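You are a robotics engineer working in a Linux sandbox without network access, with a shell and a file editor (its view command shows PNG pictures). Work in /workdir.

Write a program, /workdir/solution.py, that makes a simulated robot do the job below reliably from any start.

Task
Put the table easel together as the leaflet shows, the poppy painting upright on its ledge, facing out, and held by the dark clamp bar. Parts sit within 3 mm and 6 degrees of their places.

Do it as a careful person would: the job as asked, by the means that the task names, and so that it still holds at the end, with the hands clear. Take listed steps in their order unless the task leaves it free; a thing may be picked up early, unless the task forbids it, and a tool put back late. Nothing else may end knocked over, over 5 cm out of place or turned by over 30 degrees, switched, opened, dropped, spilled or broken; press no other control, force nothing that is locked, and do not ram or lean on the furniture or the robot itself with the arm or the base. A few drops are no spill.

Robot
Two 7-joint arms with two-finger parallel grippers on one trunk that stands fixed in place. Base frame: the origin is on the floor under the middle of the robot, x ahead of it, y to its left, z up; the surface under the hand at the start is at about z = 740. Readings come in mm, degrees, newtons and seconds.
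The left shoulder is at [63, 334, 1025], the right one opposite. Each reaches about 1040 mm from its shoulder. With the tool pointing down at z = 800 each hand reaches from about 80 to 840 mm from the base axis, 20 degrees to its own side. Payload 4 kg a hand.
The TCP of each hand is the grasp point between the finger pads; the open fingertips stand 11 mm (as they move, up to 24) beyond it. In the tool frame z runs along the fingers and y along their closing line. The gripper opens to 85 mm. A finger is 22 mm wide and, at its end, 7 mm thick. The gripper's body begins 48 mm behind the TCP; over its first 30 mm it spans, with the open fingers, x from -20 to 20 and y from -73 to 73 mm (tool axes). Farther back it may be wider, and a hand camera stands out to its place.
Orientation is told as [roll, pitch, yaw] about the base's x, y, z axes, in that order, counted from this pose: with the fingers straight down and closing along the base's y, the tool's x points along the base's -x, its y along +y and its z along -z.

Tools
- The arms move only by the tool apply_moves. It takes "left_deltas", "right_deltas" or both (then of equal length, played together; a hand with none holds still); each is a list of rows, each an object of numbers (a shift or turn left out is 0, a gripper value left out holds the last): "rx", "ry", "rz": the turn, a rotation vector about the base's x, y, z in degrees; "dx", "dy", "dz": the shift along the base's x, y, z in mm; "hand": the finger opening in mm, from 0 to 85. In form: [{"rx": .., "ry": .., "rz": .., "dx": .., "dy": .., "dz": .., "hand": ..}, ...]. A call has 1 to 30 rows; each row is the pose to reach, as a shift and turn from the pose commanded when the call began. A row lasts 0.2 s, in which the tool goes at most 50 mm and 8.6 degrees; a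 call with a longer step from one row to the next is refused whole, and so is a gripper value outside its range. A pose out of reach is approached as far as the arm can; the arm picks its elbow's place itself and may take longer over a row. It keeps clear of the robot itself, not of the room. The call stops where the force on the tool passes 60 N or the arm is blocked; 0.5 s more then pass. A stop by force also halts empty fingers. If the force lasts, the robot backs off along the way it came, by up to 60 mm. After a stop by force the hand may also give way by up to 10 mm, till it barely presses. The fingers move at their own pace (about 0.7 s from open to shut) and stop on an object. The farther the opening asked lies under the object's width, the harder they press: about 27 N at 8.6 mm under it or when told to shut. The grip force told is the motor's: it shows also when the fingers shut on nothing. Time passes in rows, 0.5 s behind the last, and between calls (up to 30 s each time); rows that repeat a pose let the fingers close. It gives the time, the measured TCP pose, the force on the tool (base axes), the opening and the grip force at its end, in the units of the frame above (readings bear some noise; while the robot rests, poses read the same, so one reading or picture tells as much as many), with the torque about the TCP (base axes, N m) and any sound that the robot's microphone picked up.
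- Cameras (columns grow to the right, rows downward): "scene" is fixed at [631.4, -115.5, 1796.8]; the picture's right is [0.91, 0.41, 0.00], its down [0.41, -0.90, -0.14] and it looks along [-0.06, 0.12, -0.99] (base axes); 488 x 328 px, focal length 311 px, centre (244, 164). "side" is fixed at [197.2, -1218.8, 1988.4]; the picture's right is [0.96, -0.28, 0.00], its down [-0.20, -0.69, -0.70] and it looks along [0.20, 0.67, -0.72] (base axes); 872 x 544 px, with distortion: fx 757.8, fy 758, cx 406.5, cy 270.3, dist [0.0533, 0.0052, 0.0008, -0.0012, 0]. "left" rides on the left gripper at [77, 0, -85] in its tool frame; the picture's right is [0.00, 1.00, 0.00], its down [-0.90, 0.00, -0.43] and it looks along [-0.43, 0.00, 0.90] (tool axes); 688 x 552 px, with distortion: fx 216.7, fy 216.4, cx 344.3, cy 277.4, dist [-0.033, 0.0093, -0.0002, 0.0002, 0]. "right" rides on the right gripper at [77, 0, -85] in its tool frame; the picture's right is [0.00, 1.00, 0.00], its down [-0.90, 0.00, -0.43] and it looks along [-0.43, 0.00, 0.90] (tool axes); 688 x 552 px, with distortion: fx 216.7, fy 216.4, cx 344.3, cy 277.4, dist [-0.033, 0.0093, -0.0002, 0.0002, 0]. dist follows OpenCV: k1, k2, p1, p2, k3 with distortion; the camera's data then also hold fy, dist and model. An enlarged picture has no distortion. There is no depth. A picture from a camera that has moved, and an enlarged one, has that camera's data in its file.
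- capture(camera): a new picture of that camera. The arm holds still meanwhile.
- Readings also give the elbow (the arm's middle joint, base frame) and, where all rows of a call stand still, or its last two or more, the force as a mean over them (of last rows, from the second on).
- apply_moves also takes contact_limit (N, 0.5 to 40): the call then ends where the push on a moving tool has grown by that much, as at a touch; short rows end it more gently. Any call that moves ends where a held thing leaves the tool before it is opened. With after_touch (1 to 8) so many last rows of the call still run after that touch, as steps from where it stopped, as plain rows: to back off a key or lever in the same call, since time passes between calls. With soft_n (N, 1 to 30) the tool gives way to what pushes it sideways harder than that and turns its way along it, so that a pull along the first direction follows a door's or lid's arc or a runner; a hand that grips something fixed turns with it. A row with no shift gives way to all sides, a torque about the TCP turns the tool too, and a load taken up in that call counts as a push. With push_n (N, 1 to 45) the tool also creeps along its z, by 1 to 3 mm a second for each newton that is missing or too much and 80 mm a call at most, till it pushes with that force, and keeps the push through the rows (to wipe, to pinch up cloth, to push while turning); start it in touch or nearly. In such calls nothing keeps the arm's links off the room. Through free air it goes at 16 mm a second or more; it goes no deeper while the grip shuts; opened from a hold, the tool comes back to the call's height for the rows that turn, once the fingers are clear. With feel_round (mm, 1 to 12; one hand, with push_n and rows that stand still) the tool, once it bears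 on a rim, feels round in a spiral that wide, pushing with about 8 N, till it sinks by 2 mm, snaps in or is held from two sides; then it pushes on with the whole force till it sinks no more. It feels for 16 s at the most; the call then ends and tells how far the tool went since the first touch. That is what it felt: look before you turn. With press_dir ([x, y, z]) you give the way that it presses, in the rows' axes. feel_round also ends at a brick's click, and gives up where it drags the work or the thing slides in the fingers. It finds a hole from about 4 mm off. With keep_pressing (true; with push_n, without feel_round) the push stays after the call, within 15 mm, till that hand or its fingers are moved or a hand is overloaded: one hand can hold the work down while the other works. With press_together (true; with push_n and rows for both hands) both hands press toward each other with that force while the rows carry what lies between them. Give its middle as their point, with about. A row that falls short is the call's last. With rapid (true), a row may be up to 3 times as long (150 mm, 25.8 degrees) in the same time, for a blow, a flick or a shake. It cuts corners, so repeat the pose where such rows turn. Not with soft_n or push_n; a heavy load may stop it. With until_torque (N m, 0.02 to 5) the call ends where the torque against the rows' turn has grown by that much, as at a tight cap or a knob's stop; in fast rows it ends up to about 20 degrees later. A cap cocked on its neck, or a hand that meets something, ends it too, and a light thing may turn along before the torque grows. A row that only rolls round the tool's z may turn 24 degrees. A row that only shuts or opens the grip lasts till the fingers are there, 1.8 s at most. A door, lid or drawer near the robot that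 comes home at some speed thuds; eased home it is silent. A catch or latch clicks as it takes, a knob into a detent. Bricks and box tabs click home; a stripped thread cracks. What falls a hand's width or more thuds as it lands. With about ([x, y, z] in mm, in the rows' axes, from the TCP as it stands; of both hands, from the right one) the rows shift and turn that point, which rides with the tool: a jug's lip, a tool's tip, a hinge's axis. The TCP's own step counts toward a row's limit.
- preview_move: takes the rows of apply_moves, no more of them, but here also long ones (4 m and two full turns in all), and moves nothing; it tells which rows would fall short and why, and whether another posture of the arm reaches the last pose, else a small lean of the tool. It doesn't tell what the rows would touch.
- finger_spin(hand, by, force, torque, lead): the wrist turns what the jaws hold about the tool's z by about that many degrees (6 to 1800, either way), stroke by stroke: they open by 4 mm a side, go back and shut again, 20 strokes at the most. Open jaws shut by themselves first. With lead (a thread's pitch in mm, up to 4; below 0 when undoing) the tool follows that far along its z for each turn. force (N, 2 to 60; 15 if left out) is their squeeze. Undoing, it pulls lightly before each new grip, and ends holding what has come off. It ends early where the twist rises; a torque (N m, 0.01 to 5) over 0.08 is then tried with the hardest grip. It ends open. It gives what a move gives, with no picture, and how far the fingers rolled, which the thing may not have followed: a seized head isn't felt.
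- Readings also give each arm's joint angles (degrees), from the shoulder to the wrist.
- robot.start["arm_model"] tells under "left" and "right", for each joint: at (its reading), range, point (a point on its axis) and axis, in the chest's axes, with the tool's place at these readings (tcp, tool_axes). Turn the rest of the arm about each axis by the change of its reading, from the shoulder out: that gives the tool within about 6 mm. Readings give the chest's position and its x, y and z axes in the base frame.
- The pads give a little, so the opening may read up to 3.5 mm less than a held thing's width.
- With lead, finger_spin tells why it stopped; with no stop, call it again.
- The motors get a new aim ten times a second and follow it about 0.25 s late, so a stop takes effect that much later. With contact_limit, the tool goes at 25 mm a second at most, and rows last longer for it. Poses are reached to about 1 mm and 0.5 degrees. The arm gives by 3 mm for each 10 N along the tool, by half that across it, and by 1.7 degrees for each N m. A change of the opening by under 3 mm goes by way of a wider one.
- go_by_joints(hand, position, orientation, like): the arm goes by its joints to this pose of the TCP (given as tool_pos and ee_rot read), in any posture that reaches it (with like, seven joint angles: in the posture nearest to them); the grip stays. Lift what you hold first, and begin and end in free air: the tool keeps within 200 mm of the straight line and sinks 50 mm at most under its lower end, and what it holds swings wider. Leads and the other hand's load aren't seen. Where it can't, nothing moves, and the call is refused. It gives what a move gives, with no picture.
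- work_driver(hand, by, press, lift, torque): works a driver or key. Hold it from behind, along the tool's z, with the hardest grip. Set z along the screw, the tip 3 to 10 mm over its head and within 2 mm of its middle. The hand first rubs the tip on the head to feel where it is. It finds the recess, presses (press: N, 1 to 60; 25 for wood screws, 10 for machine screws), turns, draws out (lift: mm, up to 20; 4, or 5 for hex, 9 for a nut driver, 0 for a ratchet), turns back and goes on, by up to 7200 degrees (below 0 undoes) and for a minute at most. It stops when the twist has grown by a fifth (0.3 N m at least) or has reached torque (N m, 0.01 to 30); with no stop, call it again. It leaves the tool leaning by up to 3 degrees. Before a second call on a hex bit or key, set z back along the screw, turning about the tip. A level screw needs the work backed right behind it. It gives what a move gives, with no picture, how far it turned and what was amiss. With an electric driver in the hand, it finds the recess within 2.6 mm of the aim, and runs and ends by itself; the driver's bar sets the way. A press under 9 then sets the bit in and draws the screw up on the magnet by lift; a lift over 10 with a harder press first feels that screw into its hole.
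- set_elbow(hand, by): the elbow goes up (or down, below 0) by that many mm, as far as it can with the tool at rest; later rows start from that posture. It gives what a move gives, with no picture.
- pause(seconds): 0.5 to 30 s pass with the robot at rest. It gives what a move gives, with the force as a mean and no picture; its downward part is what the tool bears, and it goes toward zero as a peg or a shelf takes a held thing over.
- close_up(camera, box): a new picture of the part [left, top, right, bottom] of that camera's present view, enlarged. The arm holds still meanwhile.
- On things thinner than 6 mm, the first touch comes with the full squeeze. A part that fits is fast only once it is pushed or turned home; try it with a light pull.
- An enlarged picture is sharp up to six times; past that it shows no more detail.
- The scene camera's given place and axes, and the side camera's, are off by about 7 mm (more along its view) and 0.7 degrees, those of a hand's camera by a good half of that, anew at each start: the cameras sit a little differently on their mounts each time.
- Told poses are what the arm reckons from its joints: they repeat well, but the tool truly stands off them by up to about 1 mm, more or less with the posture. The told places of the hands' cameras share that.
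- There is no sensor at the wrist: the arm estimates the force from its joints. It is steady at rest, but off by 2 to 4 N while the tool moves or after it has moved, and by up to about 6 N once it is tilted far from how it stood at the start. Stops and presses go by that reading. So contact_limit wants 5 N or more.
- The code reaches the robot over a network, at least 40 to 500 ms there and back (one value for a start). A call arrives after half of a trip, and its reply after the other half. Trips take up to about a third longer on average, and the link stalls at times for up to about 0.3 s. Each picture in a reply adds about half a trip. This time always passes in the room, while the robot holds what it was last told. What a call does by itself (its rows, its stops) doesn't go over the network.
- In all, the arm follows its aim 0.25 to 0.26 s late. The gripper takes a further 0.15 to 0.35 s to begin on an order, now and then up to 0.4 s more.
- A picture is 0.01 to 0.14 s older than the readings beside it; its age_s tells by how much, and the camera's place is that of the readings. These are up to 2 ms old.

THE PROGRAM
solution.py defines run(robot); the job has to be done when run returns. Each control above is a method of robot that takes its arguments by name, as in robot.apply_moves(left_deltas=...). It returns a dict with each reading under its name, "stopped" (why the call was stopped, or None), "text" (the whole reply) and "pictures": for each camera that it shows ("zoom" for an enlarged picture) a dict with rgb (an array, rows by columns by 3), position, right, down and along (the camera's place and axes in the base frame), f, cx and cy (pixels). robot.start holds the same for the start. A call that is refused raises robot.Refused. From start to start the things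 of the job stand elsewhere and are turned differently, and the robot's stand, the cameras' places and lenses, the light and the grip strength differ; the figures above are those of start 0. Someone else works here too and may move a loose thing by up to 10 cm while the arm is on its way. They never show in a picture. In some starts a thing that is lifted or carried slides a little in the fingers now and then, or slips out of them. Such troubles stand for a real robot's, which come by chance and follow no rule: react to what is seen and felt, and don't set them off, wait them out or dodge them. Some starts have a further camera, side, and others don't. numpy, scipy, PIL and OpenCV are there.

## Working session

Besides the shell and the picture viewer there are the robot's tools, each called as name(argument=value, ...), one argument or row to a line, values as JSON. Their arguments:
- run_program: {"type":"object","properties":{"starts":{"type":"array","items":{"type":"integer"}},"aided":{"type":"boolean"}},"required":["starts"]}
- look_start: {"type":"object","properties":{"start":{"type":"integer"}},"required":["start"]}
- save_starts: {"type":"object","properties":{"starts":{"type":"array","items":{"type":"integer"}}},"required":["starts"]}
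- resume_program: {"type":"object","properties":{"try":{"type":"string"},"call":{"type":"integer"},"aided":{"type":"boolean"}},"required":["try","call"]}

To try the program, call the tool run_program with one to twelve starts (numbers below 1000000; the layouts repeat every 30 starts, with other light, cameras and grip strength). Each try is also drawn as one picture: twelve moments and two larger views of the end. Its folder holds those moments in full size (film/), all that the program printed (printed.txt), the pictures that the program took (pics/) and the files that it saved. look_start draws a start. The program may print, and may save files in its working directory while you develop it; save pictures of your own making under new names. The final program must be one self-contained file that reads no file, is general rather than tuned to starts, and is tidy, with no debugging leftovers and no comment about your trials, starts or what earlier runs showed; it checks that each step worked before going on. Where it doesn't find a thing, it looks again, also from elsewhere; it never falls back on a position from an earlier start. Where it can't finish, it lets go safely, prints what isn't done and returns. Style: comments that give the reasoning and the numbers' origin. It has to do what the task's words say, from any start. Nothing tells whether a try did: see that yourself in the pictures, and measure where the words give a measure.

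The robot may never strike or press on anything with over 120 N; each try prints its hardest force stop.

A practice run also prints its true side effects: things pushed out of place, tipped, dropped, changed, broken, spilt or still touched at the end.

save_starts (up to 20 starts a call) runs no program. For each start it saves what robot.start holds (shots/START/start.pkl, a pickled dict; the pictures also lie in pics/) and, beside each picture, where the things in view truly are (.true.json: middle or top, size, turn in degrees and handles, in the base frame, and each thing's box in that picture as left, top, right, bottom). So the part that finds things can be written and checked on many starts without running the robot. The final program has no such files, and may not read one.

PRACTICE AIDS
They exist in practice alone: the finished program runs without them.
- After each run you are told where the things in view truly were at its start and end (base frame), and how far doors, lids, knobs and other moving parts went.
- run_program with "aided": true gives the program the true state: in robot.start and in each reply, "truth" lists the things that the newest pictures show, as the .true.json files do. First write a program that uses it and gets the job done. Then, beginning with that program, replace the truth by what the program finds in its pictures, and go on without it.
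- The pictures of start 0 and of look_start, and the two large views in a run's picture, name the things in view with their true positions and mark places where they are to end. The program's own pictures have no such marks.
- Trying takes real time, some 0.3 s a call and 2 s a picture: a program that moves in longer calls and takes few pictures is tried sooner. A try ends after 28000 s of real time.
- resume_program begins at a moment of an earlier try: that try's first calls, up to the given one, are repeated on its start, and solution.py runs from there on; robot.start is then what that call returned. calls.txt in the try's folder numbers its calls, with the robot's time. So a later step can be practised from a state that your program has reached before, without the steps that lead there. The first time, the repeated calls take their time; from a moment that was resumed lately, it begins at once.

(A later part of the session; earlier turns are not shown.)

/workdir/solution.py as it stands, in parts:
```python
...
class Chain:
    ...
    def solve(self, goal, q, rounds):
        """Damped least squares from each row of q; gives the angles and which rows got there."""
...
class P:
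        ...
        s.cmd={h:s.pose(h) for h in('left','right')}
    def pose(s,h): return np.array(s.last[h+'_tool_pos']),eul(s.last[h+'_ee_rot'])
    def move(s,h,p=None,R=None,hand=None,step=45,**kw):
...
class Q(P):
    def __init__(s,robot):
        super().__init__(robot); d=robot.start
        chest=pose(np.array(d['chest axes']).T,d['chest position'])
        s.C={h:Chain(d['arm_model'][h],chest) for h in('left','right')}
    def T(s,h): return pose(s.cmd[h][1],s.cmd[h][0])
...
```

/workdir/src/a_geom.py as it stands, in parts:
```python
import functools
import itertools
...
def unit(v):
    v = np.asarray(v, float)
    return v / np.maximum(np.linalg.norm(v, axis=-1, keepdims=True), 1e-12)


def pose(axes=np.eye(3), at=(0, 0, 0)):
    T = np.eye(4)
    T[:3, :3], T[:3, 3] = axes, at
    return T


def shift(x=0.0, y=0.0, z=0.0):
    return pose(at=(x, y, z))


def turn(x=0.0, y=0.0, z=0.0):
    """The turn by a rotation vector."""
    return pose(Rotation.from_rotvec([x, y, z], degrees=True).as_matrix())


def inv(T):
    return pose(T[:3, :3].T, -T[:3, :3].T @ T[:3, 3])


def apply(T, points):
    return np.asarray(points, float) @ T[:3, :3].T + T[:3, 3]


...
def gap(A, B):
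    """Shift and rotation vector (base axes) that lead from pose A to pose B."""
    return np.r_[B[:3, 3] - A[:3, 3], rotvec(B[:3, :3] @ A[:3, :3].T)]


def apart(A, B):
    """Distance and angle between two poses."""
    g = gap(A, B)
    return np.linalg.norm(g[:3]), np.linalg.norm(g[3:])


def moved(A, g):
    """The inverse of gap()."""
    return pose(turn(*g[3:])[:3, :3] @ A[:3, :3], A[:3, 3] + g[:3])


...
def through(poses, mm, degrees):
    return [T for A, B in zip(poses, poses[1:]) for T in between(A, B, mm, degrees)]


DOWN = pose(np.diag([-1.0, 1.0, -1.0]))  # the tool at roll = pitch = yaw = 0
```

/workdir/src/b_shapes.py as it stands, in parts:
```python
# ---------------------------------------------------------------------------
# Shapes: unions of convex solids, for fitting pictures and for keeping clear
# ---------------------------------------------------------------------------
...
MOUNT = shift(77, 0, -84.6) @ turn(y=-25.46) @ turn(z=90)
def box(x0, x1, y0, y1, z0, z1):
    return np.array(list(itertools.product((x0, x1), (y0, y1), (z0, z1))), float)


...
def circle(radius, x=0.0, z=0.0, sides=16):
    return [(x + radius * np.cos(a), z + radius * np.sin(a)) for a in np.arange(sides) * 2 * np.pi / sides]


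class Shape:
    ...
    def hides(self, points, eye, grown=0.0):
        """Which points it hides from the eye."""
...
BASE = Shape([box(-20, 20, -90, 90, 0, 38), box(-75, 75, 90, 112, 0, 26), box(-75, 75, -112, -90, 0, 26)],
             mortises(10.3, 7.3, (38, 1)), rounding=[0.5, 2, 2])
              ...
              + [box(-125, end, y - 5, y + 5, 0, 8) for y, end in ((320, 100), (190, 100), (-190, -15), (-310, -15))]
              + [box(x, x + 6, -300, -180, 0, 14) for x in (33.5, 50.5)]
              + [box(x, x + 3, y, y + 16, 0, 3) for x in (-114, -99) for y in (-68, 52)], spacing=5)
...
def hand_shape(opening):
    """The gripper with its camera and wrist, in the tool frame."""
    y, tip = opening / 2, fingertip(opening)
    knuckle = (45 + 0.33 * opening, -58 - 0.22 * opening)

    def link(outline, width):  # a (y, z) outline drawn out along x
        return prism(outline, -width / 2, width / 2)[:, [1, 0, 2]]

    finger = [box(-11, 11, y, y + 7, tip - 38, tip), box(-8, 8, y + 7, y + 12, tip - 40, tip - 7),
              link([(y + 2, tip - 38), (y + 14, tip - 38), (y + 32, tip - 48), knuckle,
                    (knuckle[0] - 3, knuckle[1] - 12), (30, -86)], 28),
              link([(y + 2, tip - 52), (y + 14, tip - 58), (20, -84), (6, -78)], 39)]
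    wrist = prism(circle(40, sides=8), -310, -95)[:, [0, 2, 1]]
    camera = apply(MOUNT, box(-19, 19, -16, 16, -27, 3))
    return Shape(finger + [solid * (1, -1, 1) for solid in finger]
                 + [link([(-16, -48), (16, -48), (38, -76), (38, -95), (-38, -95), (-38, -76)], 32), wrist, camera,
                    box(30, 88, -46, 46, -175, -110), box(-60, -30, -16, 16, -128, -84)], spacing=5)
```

View /workdir/v/a.png

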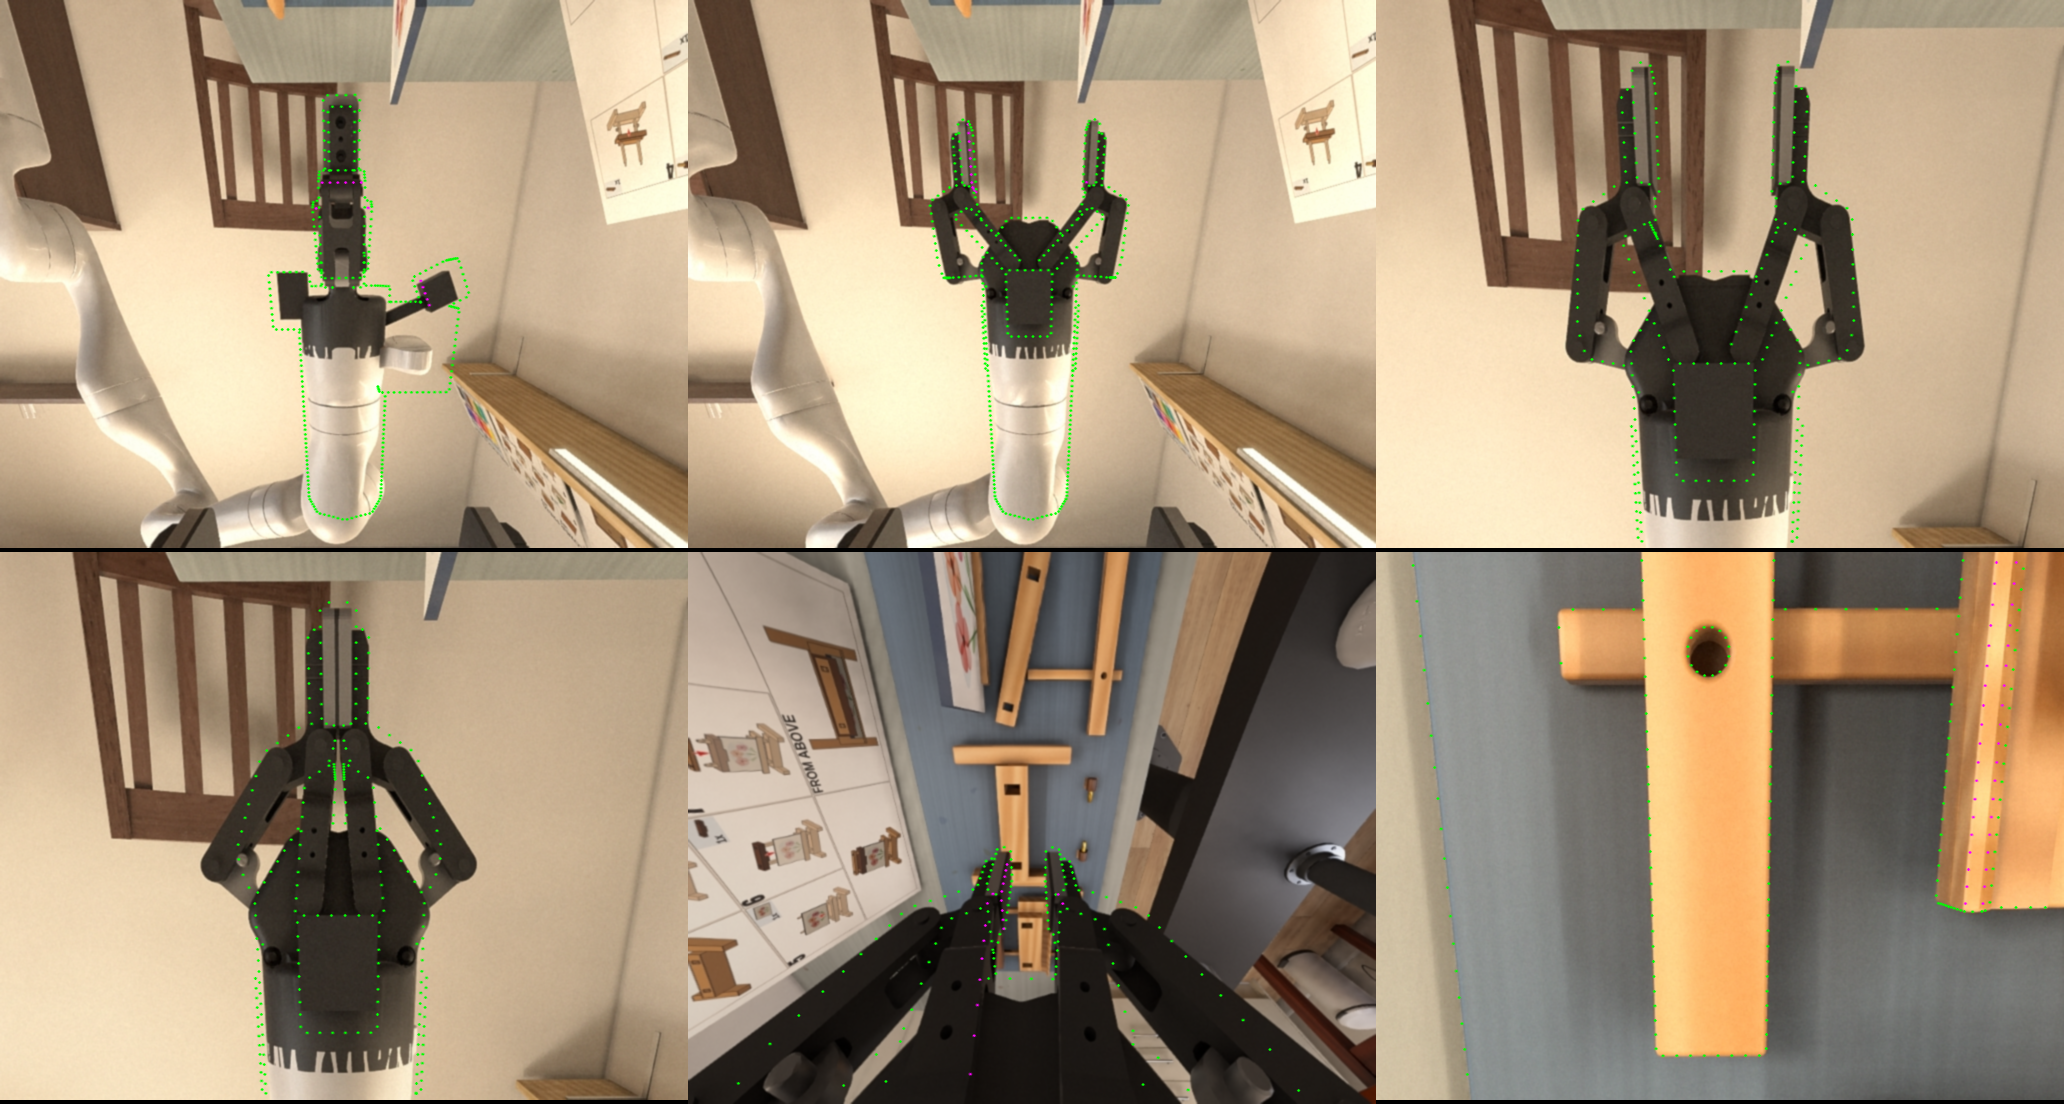

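```bash
cd /workdir; python3 - <<'E'
s=open('src/b_shapes.py').read()
s=s.replace("(45 + 0.33 * opening, -58 - 0.22 * opening)","(57 + 0.13 * opening, -61 - 0.2 * opening)").replace("knuckle[1] - 12","knuckle[1] - 8")
s=s.replace("- 32.5","- 33").replace("box(-19, 19, -16, 16, -27, 3)","box(-20, 20, -15, 15, -25, 4)").replace("box(30, 88, -46, 46, -175, -110), box(-60, -30, -16, 16, -128, -84)","box(30, 75, -46, 46, -165, -126), box(30, 75, -8, 8, -126, -98), box(-56, -30, -16, 16, -124, -84)")
s=s.replace("box(x, x + 6, -300, -180, 0, 14) for x in (33.5, 50.5)","box(x, x + 7, -300, -180, 0, 14) for x in (32.5, 50.5)")
open('src/b_shapes.py','w').write(s)
E
cat > src/c_vision.py <<'E'
# ---------------------------------------------------------------------------
# Seeing: shapes are fitted to the edges in the hand cameras' pictures
# ---------------------------------------------------------------------------

MOUNT_DOUBT = [4] * 3 + [0.8] * 3  # how far a camera sits off its told place
POSTURE_DOUBT = [0.3] * 3 + [0.07] * 3  # how far the arm's reckoning changes from posture to posture

# What is known of a thing beforehand: its pose, with six deviations (own axes) about a pivot.
Guess = collections.namedtuple("Guess", "shape pose doubt pivot")
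# What the pictures say: its pose, the share of its outline that they bear out, and the samples in view.
Sighting = collections.namedtuple("Sighting", "pose support samples")


class View:
    """One picture by a hand's camera; blockers are the hands' (shape, pose) when it was taken."""

    def __init__(self, picture, hand, blockers):
        self.f, self.centre = picture["f"], np.array([picture["cx"], picture["cy"]]) - 0.5
        rgb = np.asarray(picture["rgb"])
        if "dist" in picture:
            ideal = np.array([[self.f, 0, self.centre[0]], [0, self.f, self.centre[1]], [0, 0, 1]])
            lens = ideal.copy()
            lens[1, 1] = picture["fy"]
            rgb = cv2.undistort(rgb, lens, np.asarray(picture["dist"], float), None, ideal)
        self.rgb = cv2.GaussianBlur(rgb.astype(np.float32), (0, 0), 0.7)
        self.size = np.array(rgb.shape[1::-1])
        # The camera's axes are told more finely than the tool's angles.
        axes = Rotation.from_matrix(np.c_[picture["right"], picture["down"], picture["along"]]).as_matrix()
        self.tool = pose(axes @ MOUNT[:3, :3].T, hand.at[:3, 3])
        self.hand, self.blockers, self.jitter = hand, blockers, np.zeros(6)
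        self.place()

    def place(self):
        self.camera = moved(self.tool @ self.hand.mount, self.jitter)

    def project(self, points):
        """Pixel positions and depths."""
        local = apply(inv(self.camera), points)
        return local[..., :2] / np.maximum(local[..., 2:], 1) * self.f + self.centre, local[..., 2]

    def contains(self, pixels, depth):
        return (depth > 30) & ((pixels > 4) & (pixels < self.size - 5)).all(-1)

    def colours(self, pixels):
        return cv2.remap(self.rgb, pixels.astype(np.float32), None, cv2.INTER_LINEAR, borderMode=cv2.BORDER_REPLICATE)


def visible_edges(view, shape, T, others):
    """The edge samples that should show: their numbers, their places on the shape, and which are outlines."""
    eye = apply(inv(T), view.camera[:3, 3])
    sight = unit(eye - shape.points)
    facing1, facing2 = (sight * shape.normal1).sum(1), (sight * shape.normal2).sum(1)
    bend = (shape.normal1 * shape.normal2).sum(1)
    outline = facing1 * facing2 <= 0
    crease = (np.minimum(facing1, facing2) > 0.12) & (bend < 0.6)
    which = np.nonzero(np.where(shape.is_rim, facing1 > 0.25, outline | crease)
                       & (np.abs((sight * shape.tangents).sum(1)) < 0.985)
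                       & view.contains(*view.project(apply(T, shape.points))))[0]
    which = which[~shape.hides(shape.points[which], eye, -0.15)]
    for things, grown in ((others, -0.15), (view.blockers, 1.0)):
        for other, O in things:
            rel = inv(O) @ T
            which = which[~other.hides(apply(rel, shape.points[which]), apply(rel, eye), grown)]
    # A rounded edge shows inside the sharp one: at the tangent if an outline, else mid-way round.
    middle = (shape.normal1 + shape.normal2)[which]
    across = unit(np.cross(sight[which], shape.tangents[which]))
    across *= np.sign((across * middle).sum(1, keepdims=True))
    out = np.where(outline[which, None], across, unit(middle))
    points = shape.points[which] + shape.rounding[which, None] * (out - middle / (1 + bend[which, None]))
    return which, points, (outline | shape.is_rim)[which]


class Trace:
    """A shape's edges in one view, with the colour steps found across each, within reach mm."""

    def __init__(self, view, shape, T, others, reach):
        self.view = view
        which, self.points, self.outline = visible_edges(view, shape, T, others)
        if not len(which):
            return
        pixels, depth = view.project(apply(T, self.points))
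        along = unit(view.project(apply(T, self.points + shape.tangents[which]))[0] - pixels)
        self.normal = along[:, ::-1] * (1, -1)
        self.scale = view.f / depth  # pixels a mm
        span = int(np.clip(reach * np.median(self.scale), 3, 90)) + 2
        steps = np.arange(-span, span + 1)
        line = pixels[:, None] + steps[:, None] * self.normal[:, None]
        profile = sum(view.colours(line + k * along[:, None]) for k in (-1.5, 0, 1.5)) / 3
        slope = np.linalg.norm(profile[:, 2:] - profile[:, :-2], axis=2) / 2
        before, here, after = slope[:, :-2], slope[:, 1:-1], slope[:, 2:]
        # Steps count by contrast, so that edges in the shade weigh as much as lit ones.
        contrast = here / (profile[:, 2:-2].mean(2) + 60)
        peaks = np.where((here >= before) & (here > after), contrast, 0)
        best = np.argsort(-peaks, axis=1)[:, :5]
        fine = steps[2:-2] + 0.5 * (before - after) / np.minimum(before - 2 * here + after, -1e-6)
        self.found = np.take_along_axis(fine, best, 1) + (pixels * self.normal).sum(1, keepdims=True)
        self.strength = np.clip((np.take_along_axis(peaks, best, 1) - 0.02) / 0.06, 0, 1)
        # The samples of one edge share their errors: a long edge counts by the root of its length.
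        edge = shape.edge[which]
        self.weight = np.where(self.outline, 1.0, 0.25) / np.sqrt(np.bincount(edge)[edge])

    def match(self, T, width):
        """Each sample's best step: how far off it is (pixels) and how well it agrees (0 to 1)."""
        pixels, _ = self.view.project(apply(T, self.points))
        miss = self.found - (pixels * self.normal).sum(1, keepdims=True)
        agree = self.strength / (1 + (miss / np.hypot(width * self.scale, 1.0)[:, None]) ** 2) ** 2
        best = agree.argmax(1)[:, None]
        return np.take_along_axis(miss, best, 1)[:, 0], np.take_along_axis(agree, best, 1)[:, 0]


def fit(views, guesses, others, reach, calibrated=None):
    """Fits the guessed things, up to reach mm off, to the views; others only hide them.

    Robust least squares over the things' poses, a small shift of each view and, if a hand is
    to be calibrated, its camera's mount. Gives a Sighting for each guess.
    """
    poses = [guess.pose for guess in guesses]
    blocks = np.arange(6 * (len(guesses) + len(views) + 1)).reshape(-1, 6)
    rad = np.pi / 180
    for width in [w for w in (16, 8, 4, 2) if w <= reach] + [1.0, 0.5]:
        placed = [(guess.shape, T) for guess, T in zip(guesses, poses)]
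        traces = [(i, len(guesses) + v, Trace(view, *placed[i], others + placed[:i] + placed[i + 1:], 1.5 * width + 0.5))
                  for i in range(len(guesses)) for v, view in enumerate(views)]
        traces = [entry for entry in traces if len(entry[2].points)]
        for _ in range(4):
            H, b = np.zeros((blocks.size, blocks.size)), np.zeros(blocks.size)
            priors = [(gap(T @ shift(*guess.pivot), guess.pose @ shift(*guess.pivot)), guess.doubt, guess.pose[:3, :3])
                      for guess, T in zip(guesses, poses)]
            priors += [(-view.jitter, POSTURE_DOUBT, np.eye(3)) for view in views]
            priors += [(gap(calibrated.mount if calibrated else MOUNT, MOUNT), MOUNT_DOUBT, np.eye(3))]
            for index, (miss, doubt, axes) in zip(blocks, priors):
                J = np.kron(np.eye(2), axes.T) / np.asarray(doubt, float)[:, None]
                H[np.ix_(index, index)] += J.T @ J
                b[index] += J.T @ J @ miss
            for i, v, trace in traces:
                camera, tool_axes = trace.view.camera, trace.view.tool[:3, :3] * bool(calibrated)
                miss, agree = trace.match(poses[i], width)
                points = apply(poses[i], trace.points)
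                local = apply(inv(camera), points)
                slope = np.c_[trace.normal, -(trace.normal * local[:, :2]).sum(1) / local[:, 2]]
                slope = slope * trace.scale[:, None] @ camera[:3, :3].T  # pixels a mm, base axes
                swing = np.cross(camera[:3, 3] - points, slope) * rad
                J = np.hstack([slope, np.cross(points - apply(poses[i], guesses[i].pivot), slope) * rad,
                               -slope, swing, -slope @ tool_axes, swing @ tool_axes])
                index = blocks[[i, v, -1]].ravel()
                weight = trace.weight * agree / (0.7 ** 2 + (0.3 * width * trace.scale) ** 2)
                H[np.ix_(index, index)] += J.T @ (J * weight[:, None])
                b[index] += J.T @ (weight * miss)
            step = np.linalg.solve(H, b).reshape(-1, 6)
            poses = [moved(T @ shift(*guess.pivot), g) @ inv(shift(*guess.pivot))
                     for guess, T, g in zip(guesses, poses, step)]
            if calibrated:
                calibrated.mount = moved(calibrated.mount, step[-1])
            for view, g in zip(views, step[len(guesses):]):
                view.jitter = view.jitter + g
                view.place()
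    sightings = []
    for i, T in enumerate(poses):
        borne_out, total, samples = 0.0, 1e-9, 0
        for trace in (trace for k, _, trace in traces if k == i):
            weight = trace.weight * trace.outline
            borne_out += weight @ (trace.match(T, 1.0)[1] > 0.2)
            total, samples = total + weight.sum(), samples + trace.outline.sum()
        sightings.append(Sighting(T, borne_out / total, samples))
    DEV.fitted(views, guesses, others, sightings, H)  #DEV
    for view in views:
        view.jitter = np.zeros(6)
        view.place()
    return sightings


def edge_maps(view, blur):
    """For eight directions of an edge's normal: how strong a colour step lies within blur pixels."""
    dx, dy = (cv2.Sobel(view.rgb, cv2.CV_32F, *order, scale=1 / 8) for order in ((1, 0), (0, 1)))
    light = view.rgb.mean(2) + 60
    maps = []
    for angle in np.arange(8) * np.pi / 8:
        across = np.linalg.norm(dx * np.cos(angle) + dy * np.sin(angle), axis=2)
        along = np.linalg.norm(dy * np.cos(angle) - dx * np.sin(angle), axis=2)
        strength = np.clip(((across - 1.5 * along) / light - 0.02) / 0.08, 0, 1).astype(np.float32)
        spread = cv2.dilate(strength, cv2.getStructuringElement(cv2.MORPH_ELLIPSE, (2 * int(blur / 2) + 1,) * 2))
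        maps.append(cv2.GaussianBlur(spread, (0, 0), blur / 2))
    return np.array(maps)


def wooden(rgb):
    """Light and dark wood are twice as red as blue; the table, the board and the leaflet are not."""
    return rgb[..., 0] > 1.4 * rgb[..., 2] + 8


def likely_poses(views, shape, stance, centre, extent, of_wood, count):
    """Coarse search for a shape that rests on one side (stance) near centre, at any yaw.

    Compares the edges of its upper faces with the first view's on a grid; the best places then
    slide along that view's rays, and all the views choose their height.
    """
    upward = np.maximum(shape.normal1 @ stance[2, :3], shape.normal2 @ stance[2, :3])
    sideways = np.minimum(shape.normal1 @ stance[2, :3], shape.normal2 @ stance[2, :3])
    which = np.nonzero((upward > 0.1) & (sideways < 0.1))[0]
    which = which[::max(1, len(which) // 60)]
    corners = apply(stance, shape.corners)
    low, high = corners.min(0), corners.max(0)
    top = np.r_[(low + high)[:2] / 2, high[2]]
    points, tangents = apply(stance, shape.points[which]) - top, shape.tangents[which] @ stance[:3, :3].T
    pitch = np.clip(shape.radius / 20, 2.5, 10)
    maps = [edge_maps(view, max(1.5, 0.8 * pitch * view.f / view.project(centre)[1])) for view in views]

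    def look_up(view, spots):
        pixels, depth = view.project(spots)
        return np.clip(pixels.round().astype(int), 0, view.size - 1), view.contains(pixels, depth)

    def score(v, spots, yaw):
        view, R = views[v], turn(z=yaw)
        samples = spots[:, None] + apply(R, points)
        pixels, inside = look_up(view, samples)
        ahead = view.project(samples + apply(R, tangents))[0] - view.project(samples)[0]
        way = np.round(np.arctan2(ahead[..., 0], -ahead[..., 1]) * 8 / np.pi).astype(int) % 8
        return np.where(inside, maps[v][way, pixels[..., 1], pixels[..., 0]], 0.15).mean(1)

    ticks = np.arange(-extent, extent + 1, pitch)
    spots = centre + np.array([(x, y, high[2] - low[2]) for x in ticks for y in ticks])
    pixels, keep = look_up(views[0], spots)
    if of_wood:
        keep &= wooden(views[0].rgb[pixels[:, 1], pixels[:, 0]])
    spots = spots[keep]
    if not len(spots):
        return []
    yaws = np.arange(0, 360, 5 if shape.radius > 50 else 15)
    scores = np.array([score(0, spots, yaw) for yaw in yaws])
    found = []
    while len(found) < 6 * count and scores.max() > 0.15:
        y, s = np.unravel_index(scores.argmax(), scores.shape)
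        scores[np.ix_(np.abs((yaws - yaws[y] + 180) % 360 - 180) <= 2 * yaws[1],
                      np.linalg.norm(spots - spots[s], axis=1) < 2.5 * pitch)] = 0
        ray = views[0].camera[:3, 3] - spots[s]
        rises = np.arange(-12, 41, 3.0)
        slid = spots[s] + rises[:, None] * ray / ray[2]
        joint = np.mean([score(v, slid, yaws[y]) for v in range(len(views))], 0) - np.abs(rises) / 1000
        found.append((joint.max(), shift(*slid[joint.argmax()]) @ turn(z=yaws[y]) @ shift(*-top) @ stance))
    return sorted(found, key=lambda entry: -entry[0])[:count]


E
sed -i 's/^import functools/import collections\nimport functools/' src/a_geom.py
cat > src/e_hand.py <<'E'
# ---------------------------------------------------------------------------
# One arm: moves in absolute poses, its fingers and its camera
# ---------------------------------------------------------------------------


class Setback(Exception):
    """A step didn't work out; it may be tried again."""


class Hand:
    def __init__(self, robot, readings, name):
        self.robot, self.readings, self.name = robot, readings, name
        self.side = 1 if name == "left" else -1
        chest = pose(np.array(readings["chest axes"]).T, readings["chest position"])
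        self.chain = Chain(readings["arm_model"][name], chest)
        self.lens = readings["pictures"][name]
        self.mount = MOUNT
        self.load = None  # the part in the fingers
        self.hold = None  # its pose in the tool frame

    def reading(self, key):
        return np.array(self.readings[f"{self.name}_{key}"], float)

    @property
    def at(self):
        axes = Rotation.from_euler("xyz", self.reading("ee_rot"), degrees=True).as_matrix()
        return pose(axes, self.reading("tool_pos")) @ DOWN

    @property
    def opening(self):
        return float(self.reading("opening"))

    @property
    def shape(self):
        return hand_shape(int(np.clip(round(self.opening), 0, 85)))

    def play(self, poses, opening=None, **options):
        """Runs through the poses, one a row. Gives why it was stopped, or None."""
        origin = self.at
        for first in range(0, len(poses), 30):
            batch = poses[first:first + 30]
            rows = [dict(zip(("dx", "dy", "dz", "rx", "ry", "rz"), gap(origin, T).tolist())) for T in batch]
            if opening is not None:
                rows = [{**row, "hand": float(opening)} for row in rows]
            reply = self.robot.apply_moves(**{f"{self.name}_deltas": rows}, **options)
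            self.readings.update(reply)
            if reply["stopped"]:
                return reply["stopped"]
            origin = batch[-1]
        return None

    def move(self, path, opening=None, pace=1.0):
        """Through free air along the path, easing off and in so that the arm is at rest afterwards."""
        dense = [self.at] + through([self.at] + path, 4.6 * pace, 0.8 * pace)  # tenths of a row
        last, marks = len(dense) - 1, [0]
        while marks[-1] < last:
            marks.append(marks[-1] + max(1, min(10, marks[-1] + 3, (last - marks[-1] + 1) // 2)))
        stopped = self.play([dense[i] for i in marks[1:] + [last]], opening)
        if stopped:
            raise Setback(f"the {self.name} arm was stopped: {stopped}")
        dist, angle = apart(self.at, path[-1])
        if dist > 8 or angle > 4:
            raise Setback(f"the {self.name} arm fell short")

    def grip(self, opening):
        self.play([self.at] * 3, opening)

    def change_posture(self, goal, angles):
        orientation = Rotation.from_matrix((goal @ DOWN)[:3, :3]).as_euler("xyz", degrees=True)
        self.readings.update(self.robot.go_by_joints(hand=self.name, position=goal[:3, 3].tolist(),
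                                                     orientation=orientation.tolist(), like=angles.tolist()))

    def picture(self, points):
        """An enlarged picture that frames the points, six times at most: past that it shows no more."""
        local = apply(inv(self.at @ self.mount), points)
        flat = np.clip(local[:, :2] / np.maximum(local[:, 2:], 1), -1.7, 1.7)
        k1, k2 = self.lens.get("dist", (0, 0))[:2]
        r2 = (flat ** 2).sum(1, keepdims=True)
        size = np.array(self.lens["rgb"].shape[1::-1])
        pixels = flat * (1 + k1 * r2 + k2 * r2 ** 2) * self.lens["f"] + (self.lens["cx"], self.lens["cy"])
        low, high = np.clip(pixels.min(0), 0, size), np.clip(pixels.max(0), 0, size)
        half = size / 2 * np.clip(((high - low) / size).max(), 1 / 6, 0.9)
        middle = np.clip((low + high) / 2, half, size - half)
        frame = np.r_[middle - half, middle + half].round().astype(int).tolist()
        return self.robot.close_up(camera=self.name, box=frame)["pictures"]["zoom"]


def viewpoint(target, azimuth, elevation, distance, roll=0):
    """The tool pose from which the camera sees the target along the tool's z, clear of the fingers.

    With no roll the camera is on the hand's underside, or on the azimuth's side of an upright hand.
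    """
    return (shift(*target) @ turn(z=azimuth - 180) @ turn(y=elevation - 90) @ DOWN @ turn(z=roll)
            @ shift(*-MOUNT[:3, 3]) @ shift(z=-distance))


E
cat > src/dev_rec.py <<'E'
import pickle, time, os, sys, traceback
np.set_printoptions(precision=2, suppress=True, linewidth=220)
class DEV:
    draw = None
    last = None
    @staticmethod
    def fitted(views, guesses, others, sightings, H):
        DEV.last = (views, guesses, others, sightings, H, [v.camera for v in views], [v.jitter for v in views])
    @staticmethod
    def show(tag):
        if DEV.draw: DEV.draw(tag)
def log(*a): print(*a)
class Rec:
    def __init__(s, robot, old=None, upto=0):
        s.robot = robot; s.Refused = robot.Refused; s.old = old; s.upto = upto
        s.start = old[0][2] if old else robot.start
        s.calls = [('start', {}, s.start)]; s.n = 0; s.truth = s.start.get('truth')
        DEV.rec = s
    def __getattr__(s, name):
        def call(**kw):
            if s.old and s.n < s.upto:
                if len(s.calls) >= len(s.old): raise SystemExit('log ends')
                n0, kw0, r = s.old[len(s.calls)]
                if n0 != name: raise SystemExit(f'replay differs at {s.n+1}: {n0} / {name}')
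            else:
                try: r = getattr(s.robot, name)(**kw)
                except s.Refused as e: r = str(e)
            s.calls.append((name, kw, r))
            if isinstance(r, str): print('   REFUSED', name, r); raise s.Refused(r)
            s.n += 1
            s.truth = r.get('truth') or s.truth
            if 'clock' in r:
                h = kw.get('hand') or ('left' if 'left_deltas' in kw else 'right' if 'right_deltas' in kw else s.h); s.h = h
                extra = [l for l in r['text'].split('\n') if not l.startswith(('left_', 'right_', 'chest', 'clock', 'left joints', 'right joints'))]
                print(f'   #{s.n} t={r["clock"]} {h[0]}', name[:5], r[h+'_tool_pos'], r[h+'_ee_rot'], 'F', r[h+'_contact_force'], 'o', r[h+'_opening'], r[h+'_gripper_force'], 'J', [int(a) for a in r[h+'_joint angles']], {k: v for k, v in kw.items() if k in ('contact_limit', 'push_n', 'soft_n')} or '', r['stopped'] or '', *extra)
            return r
        return call
_run = run
def run(robot):
    old = pickle.load(open(RESUME[0], 'rb')) if RESUME else None
    rec = Rec(robot, old, RESUME[1] if RESUME else 0)
    t0 = time.time()
    real = sys.stdout
    if not getattr(robot, 'offline', 0): sys.stdout = open('dev.txt', 'w')
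    try: _run(rec)
    except Exception: traceback.print_exc(file=sys.stdout); raise
    finally:
        print('cpu', round(time.process_time()), 'real', round(time.time() - t0))
        if not getattr(robot, 'offline', 0):
            pickle.dump(rec.calls, open('log.pkl', 'wb')); sys.stdout.close(); sys.stdout = real
            print(''.join(l for l in open('dev.txt') if not l.startswith(' '))[-1200:])
E
cat > tools/build.py <<'E'
import sys,glob,re
# build.py [final | dev [run call]]
src=''.join(open(f).read() for f in sorted(glob.glob('/workdir/src/[a-z]_*.py')))
if len(sys.argv)>1 and sys.argv[1]=='final':
    src=''.join(l for l in src.splitlines(True) if '#DEV' not in l).rstrip()+'\n'
else:
    res=(glob.glob(f'/workdir/runs/{sys.argv[2]}*/log.pkl')[0],int(sys.argv[3])) if len(sys.argv)>3 else None
    src+=f'\nRESUME={res!r}\n'+open('/workdir/src/dev_rec.py').read()
if __name__=='__main__':
    compile(src,'solution.py','exec'); open('/workdir/solution.py','w').write(src)
E
cat > tools/dev.py <<'E'
import pickle,time,sys,json,glob
for _f in sorted(glob.glob('/workdir/src/[a-z]_*.py')): exec(compile(open(_f).read(),_f,'exec'))
if 'run' not in globals(): run=None
RESUME=None
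exec(open('/workdir/src/dev_rec.py').read())
def overlay(view,things,others=[],k=1,tag=''):
    im=cv2.resize(view.rgb.clip(0,255).astype(np.uint8),None,fx=k,fy=k,interpolation=cv2.INTER_CUBIC)
    for i,(s,T) in enumerate(things):
        w,p,o=visible_edges(view,s,T,others+things[:i]+things[i+1:])
        px=(view.project(apply(T,p))[0]+.5)*k-.5
        for q,oo in zip(px,o): cv2.circle(im,tuple(np.round(q*16).astype(int)),12,(0,255,0) if oo else (255,0,255),-1,cv2.LINE_AA,4)
    cv2.putText(im,tag,(5,18),0,.6,(0,255,255),2)
    return im
def mont(ims,cols,out):
    ims=list(ims);H=max(i.shape[0] for i in ims);W=max(i.shape[1] for i in ims)
    ims=[np.pad(i,((0,H-i.shape[0]),(0,W-i.shape[1]),(0,0))) for i in ims]
    while len(ims)%cols: ims.append(ims[0]*0)
    cv2.imwrite(out,np.vstack([np.hstack(ims[i:i+cols]) for i in range(0,len(ims),cols)])[...,::-1])
def truth(s):
    th={}
    for f in sorted(glob.glob(f'/workdir/shots/{s%30}/pics/*.true.json')):
        for t in json.load(open(f))['things']: th[(t['name'],tuple(t['centre']))]=t
    return list(th.values())
E
cat > /tmp/t.py <<'E'
exec(open('/workdir/tools/dev.py').read())
for s in range(30):
    d=pickle.load(open(f'shots/{s}/start.pkl','rb'))
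    H=[Hand(None,d,h) for h in('left','right')]
    tb=[t for t in truth(s) if t['name']=='easel base'][0]['centre']
    out=[]
    for h in H:
        t=time.time()
        v=View(d['pictures'][h.name],h,[(x.shape,x.at) for x in H])
        c=likely_poses([v],BASE,np.eye(4),np.array([500,0,745.]),300,True,4)
        r=[fit([v],[Guess(BASE,T,[20,20,8,2,2,10],BASE.middle)],[],8)[0] for _,T in c]
        b=max(r,key=lambda x:x.support)
        out+=[h.name[0],np.array([x[0] for x in c]),round(b.support,2),b.samples,(apply(b.pose,BASE.middle)-tb).round(0),round(time.time()-t,1)]
    print(s,*out)
E
python3 /tmp/t.py
```

```text
0 l [0.81 0.79 0.55 0.54] 0.92 536 [11. -5.  1.] 2.8 r [0.76 0.75 0.56 0.52] 0.88 523 [-3.  1. -4.] 2.5
1 l [0.75 0.75 0.52 0.48] 0.93 539 [-11.  -2.   3.] 1.5 r [0.75 0.74 0.48 0.47] 0.92 534 [ 2.  2. -4.] 2.1
2 l [0.75 0.75 0.5  0.48] 0.88 541 [-3. -1. -4.] 1.5 r [0.57 0.56 0.35 0.34] 0.94 527 [ 1.  6. -6.] 1.8
3 l [0.82 0.81 0.54 0.52] 0.91 540 [ 3. -5. -7.] 3.9 r [0.8  0.8  0.6  0.56] 0.91 546 [-5. -2.  2.] 2.5
4 l [0.4  0.39 0.37 0.37] 0.45 550 [-14. 252. -15.] 1.8 r [0.59 0.58 0.57 0.53] 0.88 523 [ 2.  0. -2.] 2.1
5 l [0.68 0.68 0.48 0.48] 0.83 539 [ 3.  0. -6.] 3.2 r [0.75 0.74 0.57 0.53] 0.79 552 [-5. -2. -4.] 3.0
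6 l [0.81 0.8  0.47 0.45] 0.93 534 [  1.   1. -11.] 1.8 r [0.77 0.77 0.5  0.47] 0.82 554 [ 3.  3. -0.] 3.1
7 l [0.76 0.74 0.54 0.52] 0.94 498 [3. 2. 0.] 1.4 r [0.69 0.66 0.54 0.52] 0.95 501 [ 6. -4. -7.] 2.8
8 l [0.79 0.77 0.53 0.52] 0.89 513 [ 3. -5. -7.] 2.7 r [0.4  0.4  0.38 0.37] 0.45 533 [-90. 215.   4.] 2.5
9 l [0.77 0.76 0.54 0.5 ] 0.88 537 [ 3. -1.  1.] 2.1 r [0.82 0.81 0.53 0.5 ] 0.87 517 [ 2.  2. -0.] 3.0
10 l [0.78 0.77 0.52 0.5 ] 0.93 539 [ 1.  3. -2.] 1.9 r [0.54 0.53 0.42 0.42] 0.86 554 [3. 4. 2.] 2.0
11 l [0.78 0.77 0.5  0.47] 0.94 542 [-4. -4. -0.] 1.9 r [0.82 0.8  0.6  0.55] 0.94 536 [ 2.  4. -5.] 2.0
12 l [0.84 0.84 0.55 0.54] 0.91 536 [  4.  -4. -10.] 3.5 r [0.69 0.69 0.47 0.45] 0.99 412 [3. 1. 1.] 4.3
13 l [0.79 0.79 0.5  0.5 ] 0.85 538 [ 8. -5. -9.] 2.5 r [0.65 0.65 0.44 0.43] 0.92 534 [ 0. -0. -7.] 1.7
14 l [0.79 0.78 0.53 0.5 ] 0.9 536 [-3. -1. -2.] 1.7 r [0.63 0.61 0.54 0.52] 0.78 552 [ 3. -1. -4.] 2.3
15 l [0.61 0.61 0.45 0.45] 0.97 380 [-2. -1.  1.] 1.3 r [0.8  0.8  0.49 0.48] 0.91 545 [-0. -4.  0.] 1.9
16 l [0.77 0.76 0.55 0.52] 0.91 540 [-3. -3. -6.] 1.5 r [0.85 0.85 0.49 0.48] 0.83 554 [-2. -4.  0.] 1.7
17 l [0.73 0.73 0.49 0.47] 0.89 519 [ 2. -2. -7.] 2.7 r [0.76 0.76 0.5  0.48] 0.89 541 [ 4.  3. -0.] 2.1
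18 l [0.41 0.41 0.37 0.37] 0.39 540 [-20. 213.  -7.] 0.9 r [0.72 0.7  0.6  0.58] 0.89 524 [-3.  1.  3.] 2.3
19 l [0.6  0.59 0.54 0.53] 0.91 537 [-1. -2. -6.] 2.4 r [0.76 0.75 0.6  0.59] 0.89 540 [ 10.   1. -11.] 2.2
20 l [0.44 0.43 0.41 0.41] 0.39 535 [-25.   3.   2.] 2.2 r [0.72 0.71 0.6  0.56] 0.94 510 [ 2.  7. -1.] 2.5
21 l [0.8  0.8  0.52 0.52] 0.92 537 [ 1. -3.  1.] 1.4 r [0.61 0.58 0.54 0.5 ] 0.84 525 [ 6. -2. -3.] 2.0
22 l [0.68 0.66 0.48 0.45] 0.96 456 [-3.  2.  2.] 1.2 r [0.84 0.83 0.49 0.48] 0.95 534 [2. 4. 2.] 1.8
23 l [0.82 0.81 0.54 0.51] 0.88 535 [ 1. -2.  1.] 1.4 r [0.77 0.76 0.51 0.51] 0.94 472 [-0. -2. -8.] 2.3
24 l [0.61 0.61 0.45 0.44] 0.88 535 [-2. -6.  1.] 2.2 r [0.57 0.51 0.49 0.47] 0.61 534 [ -3. 279. -26.] 2.5
25 l [0.76 0.75 0.55 0.53] 0.93 519 [ 1. -5. -7.] 1.0 r [0.83 0.81 0.47 0.46] 0.88 526 [-0. -0.  3.] 1.4
26 l [0.77 0.77 0.52 0.51] 0.87 537 [-5. -0.  1.] 3.7 r [0.79 0.79 0.53 0.5 ] 0.97 392 [-1.  7. 10.] 4.2
27 l [0.77 0.75 0.5  0.49] 0.87 530 [-0.  2. -6.] 3.0 r [0.77 0.77 0.57 0.53] 0.84 527 [ 6. -1. -3.] 3.1
28 l [0.48 0.46 0.41 0.41] 0.97 338 [ 0.  2. -3.] 1.0 r [0.7  0.69 0.55 0.52] 0.92 525 [ 2. -5. -7.] 1.8
29 l [0.84 0.83 0.58 0.56] 0.93 537 [-2. -7.  1.] 1.5 r [0.75 0.74 0.48 0.48] 0.82 544 [-8.  2.  3.] 2.2
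```

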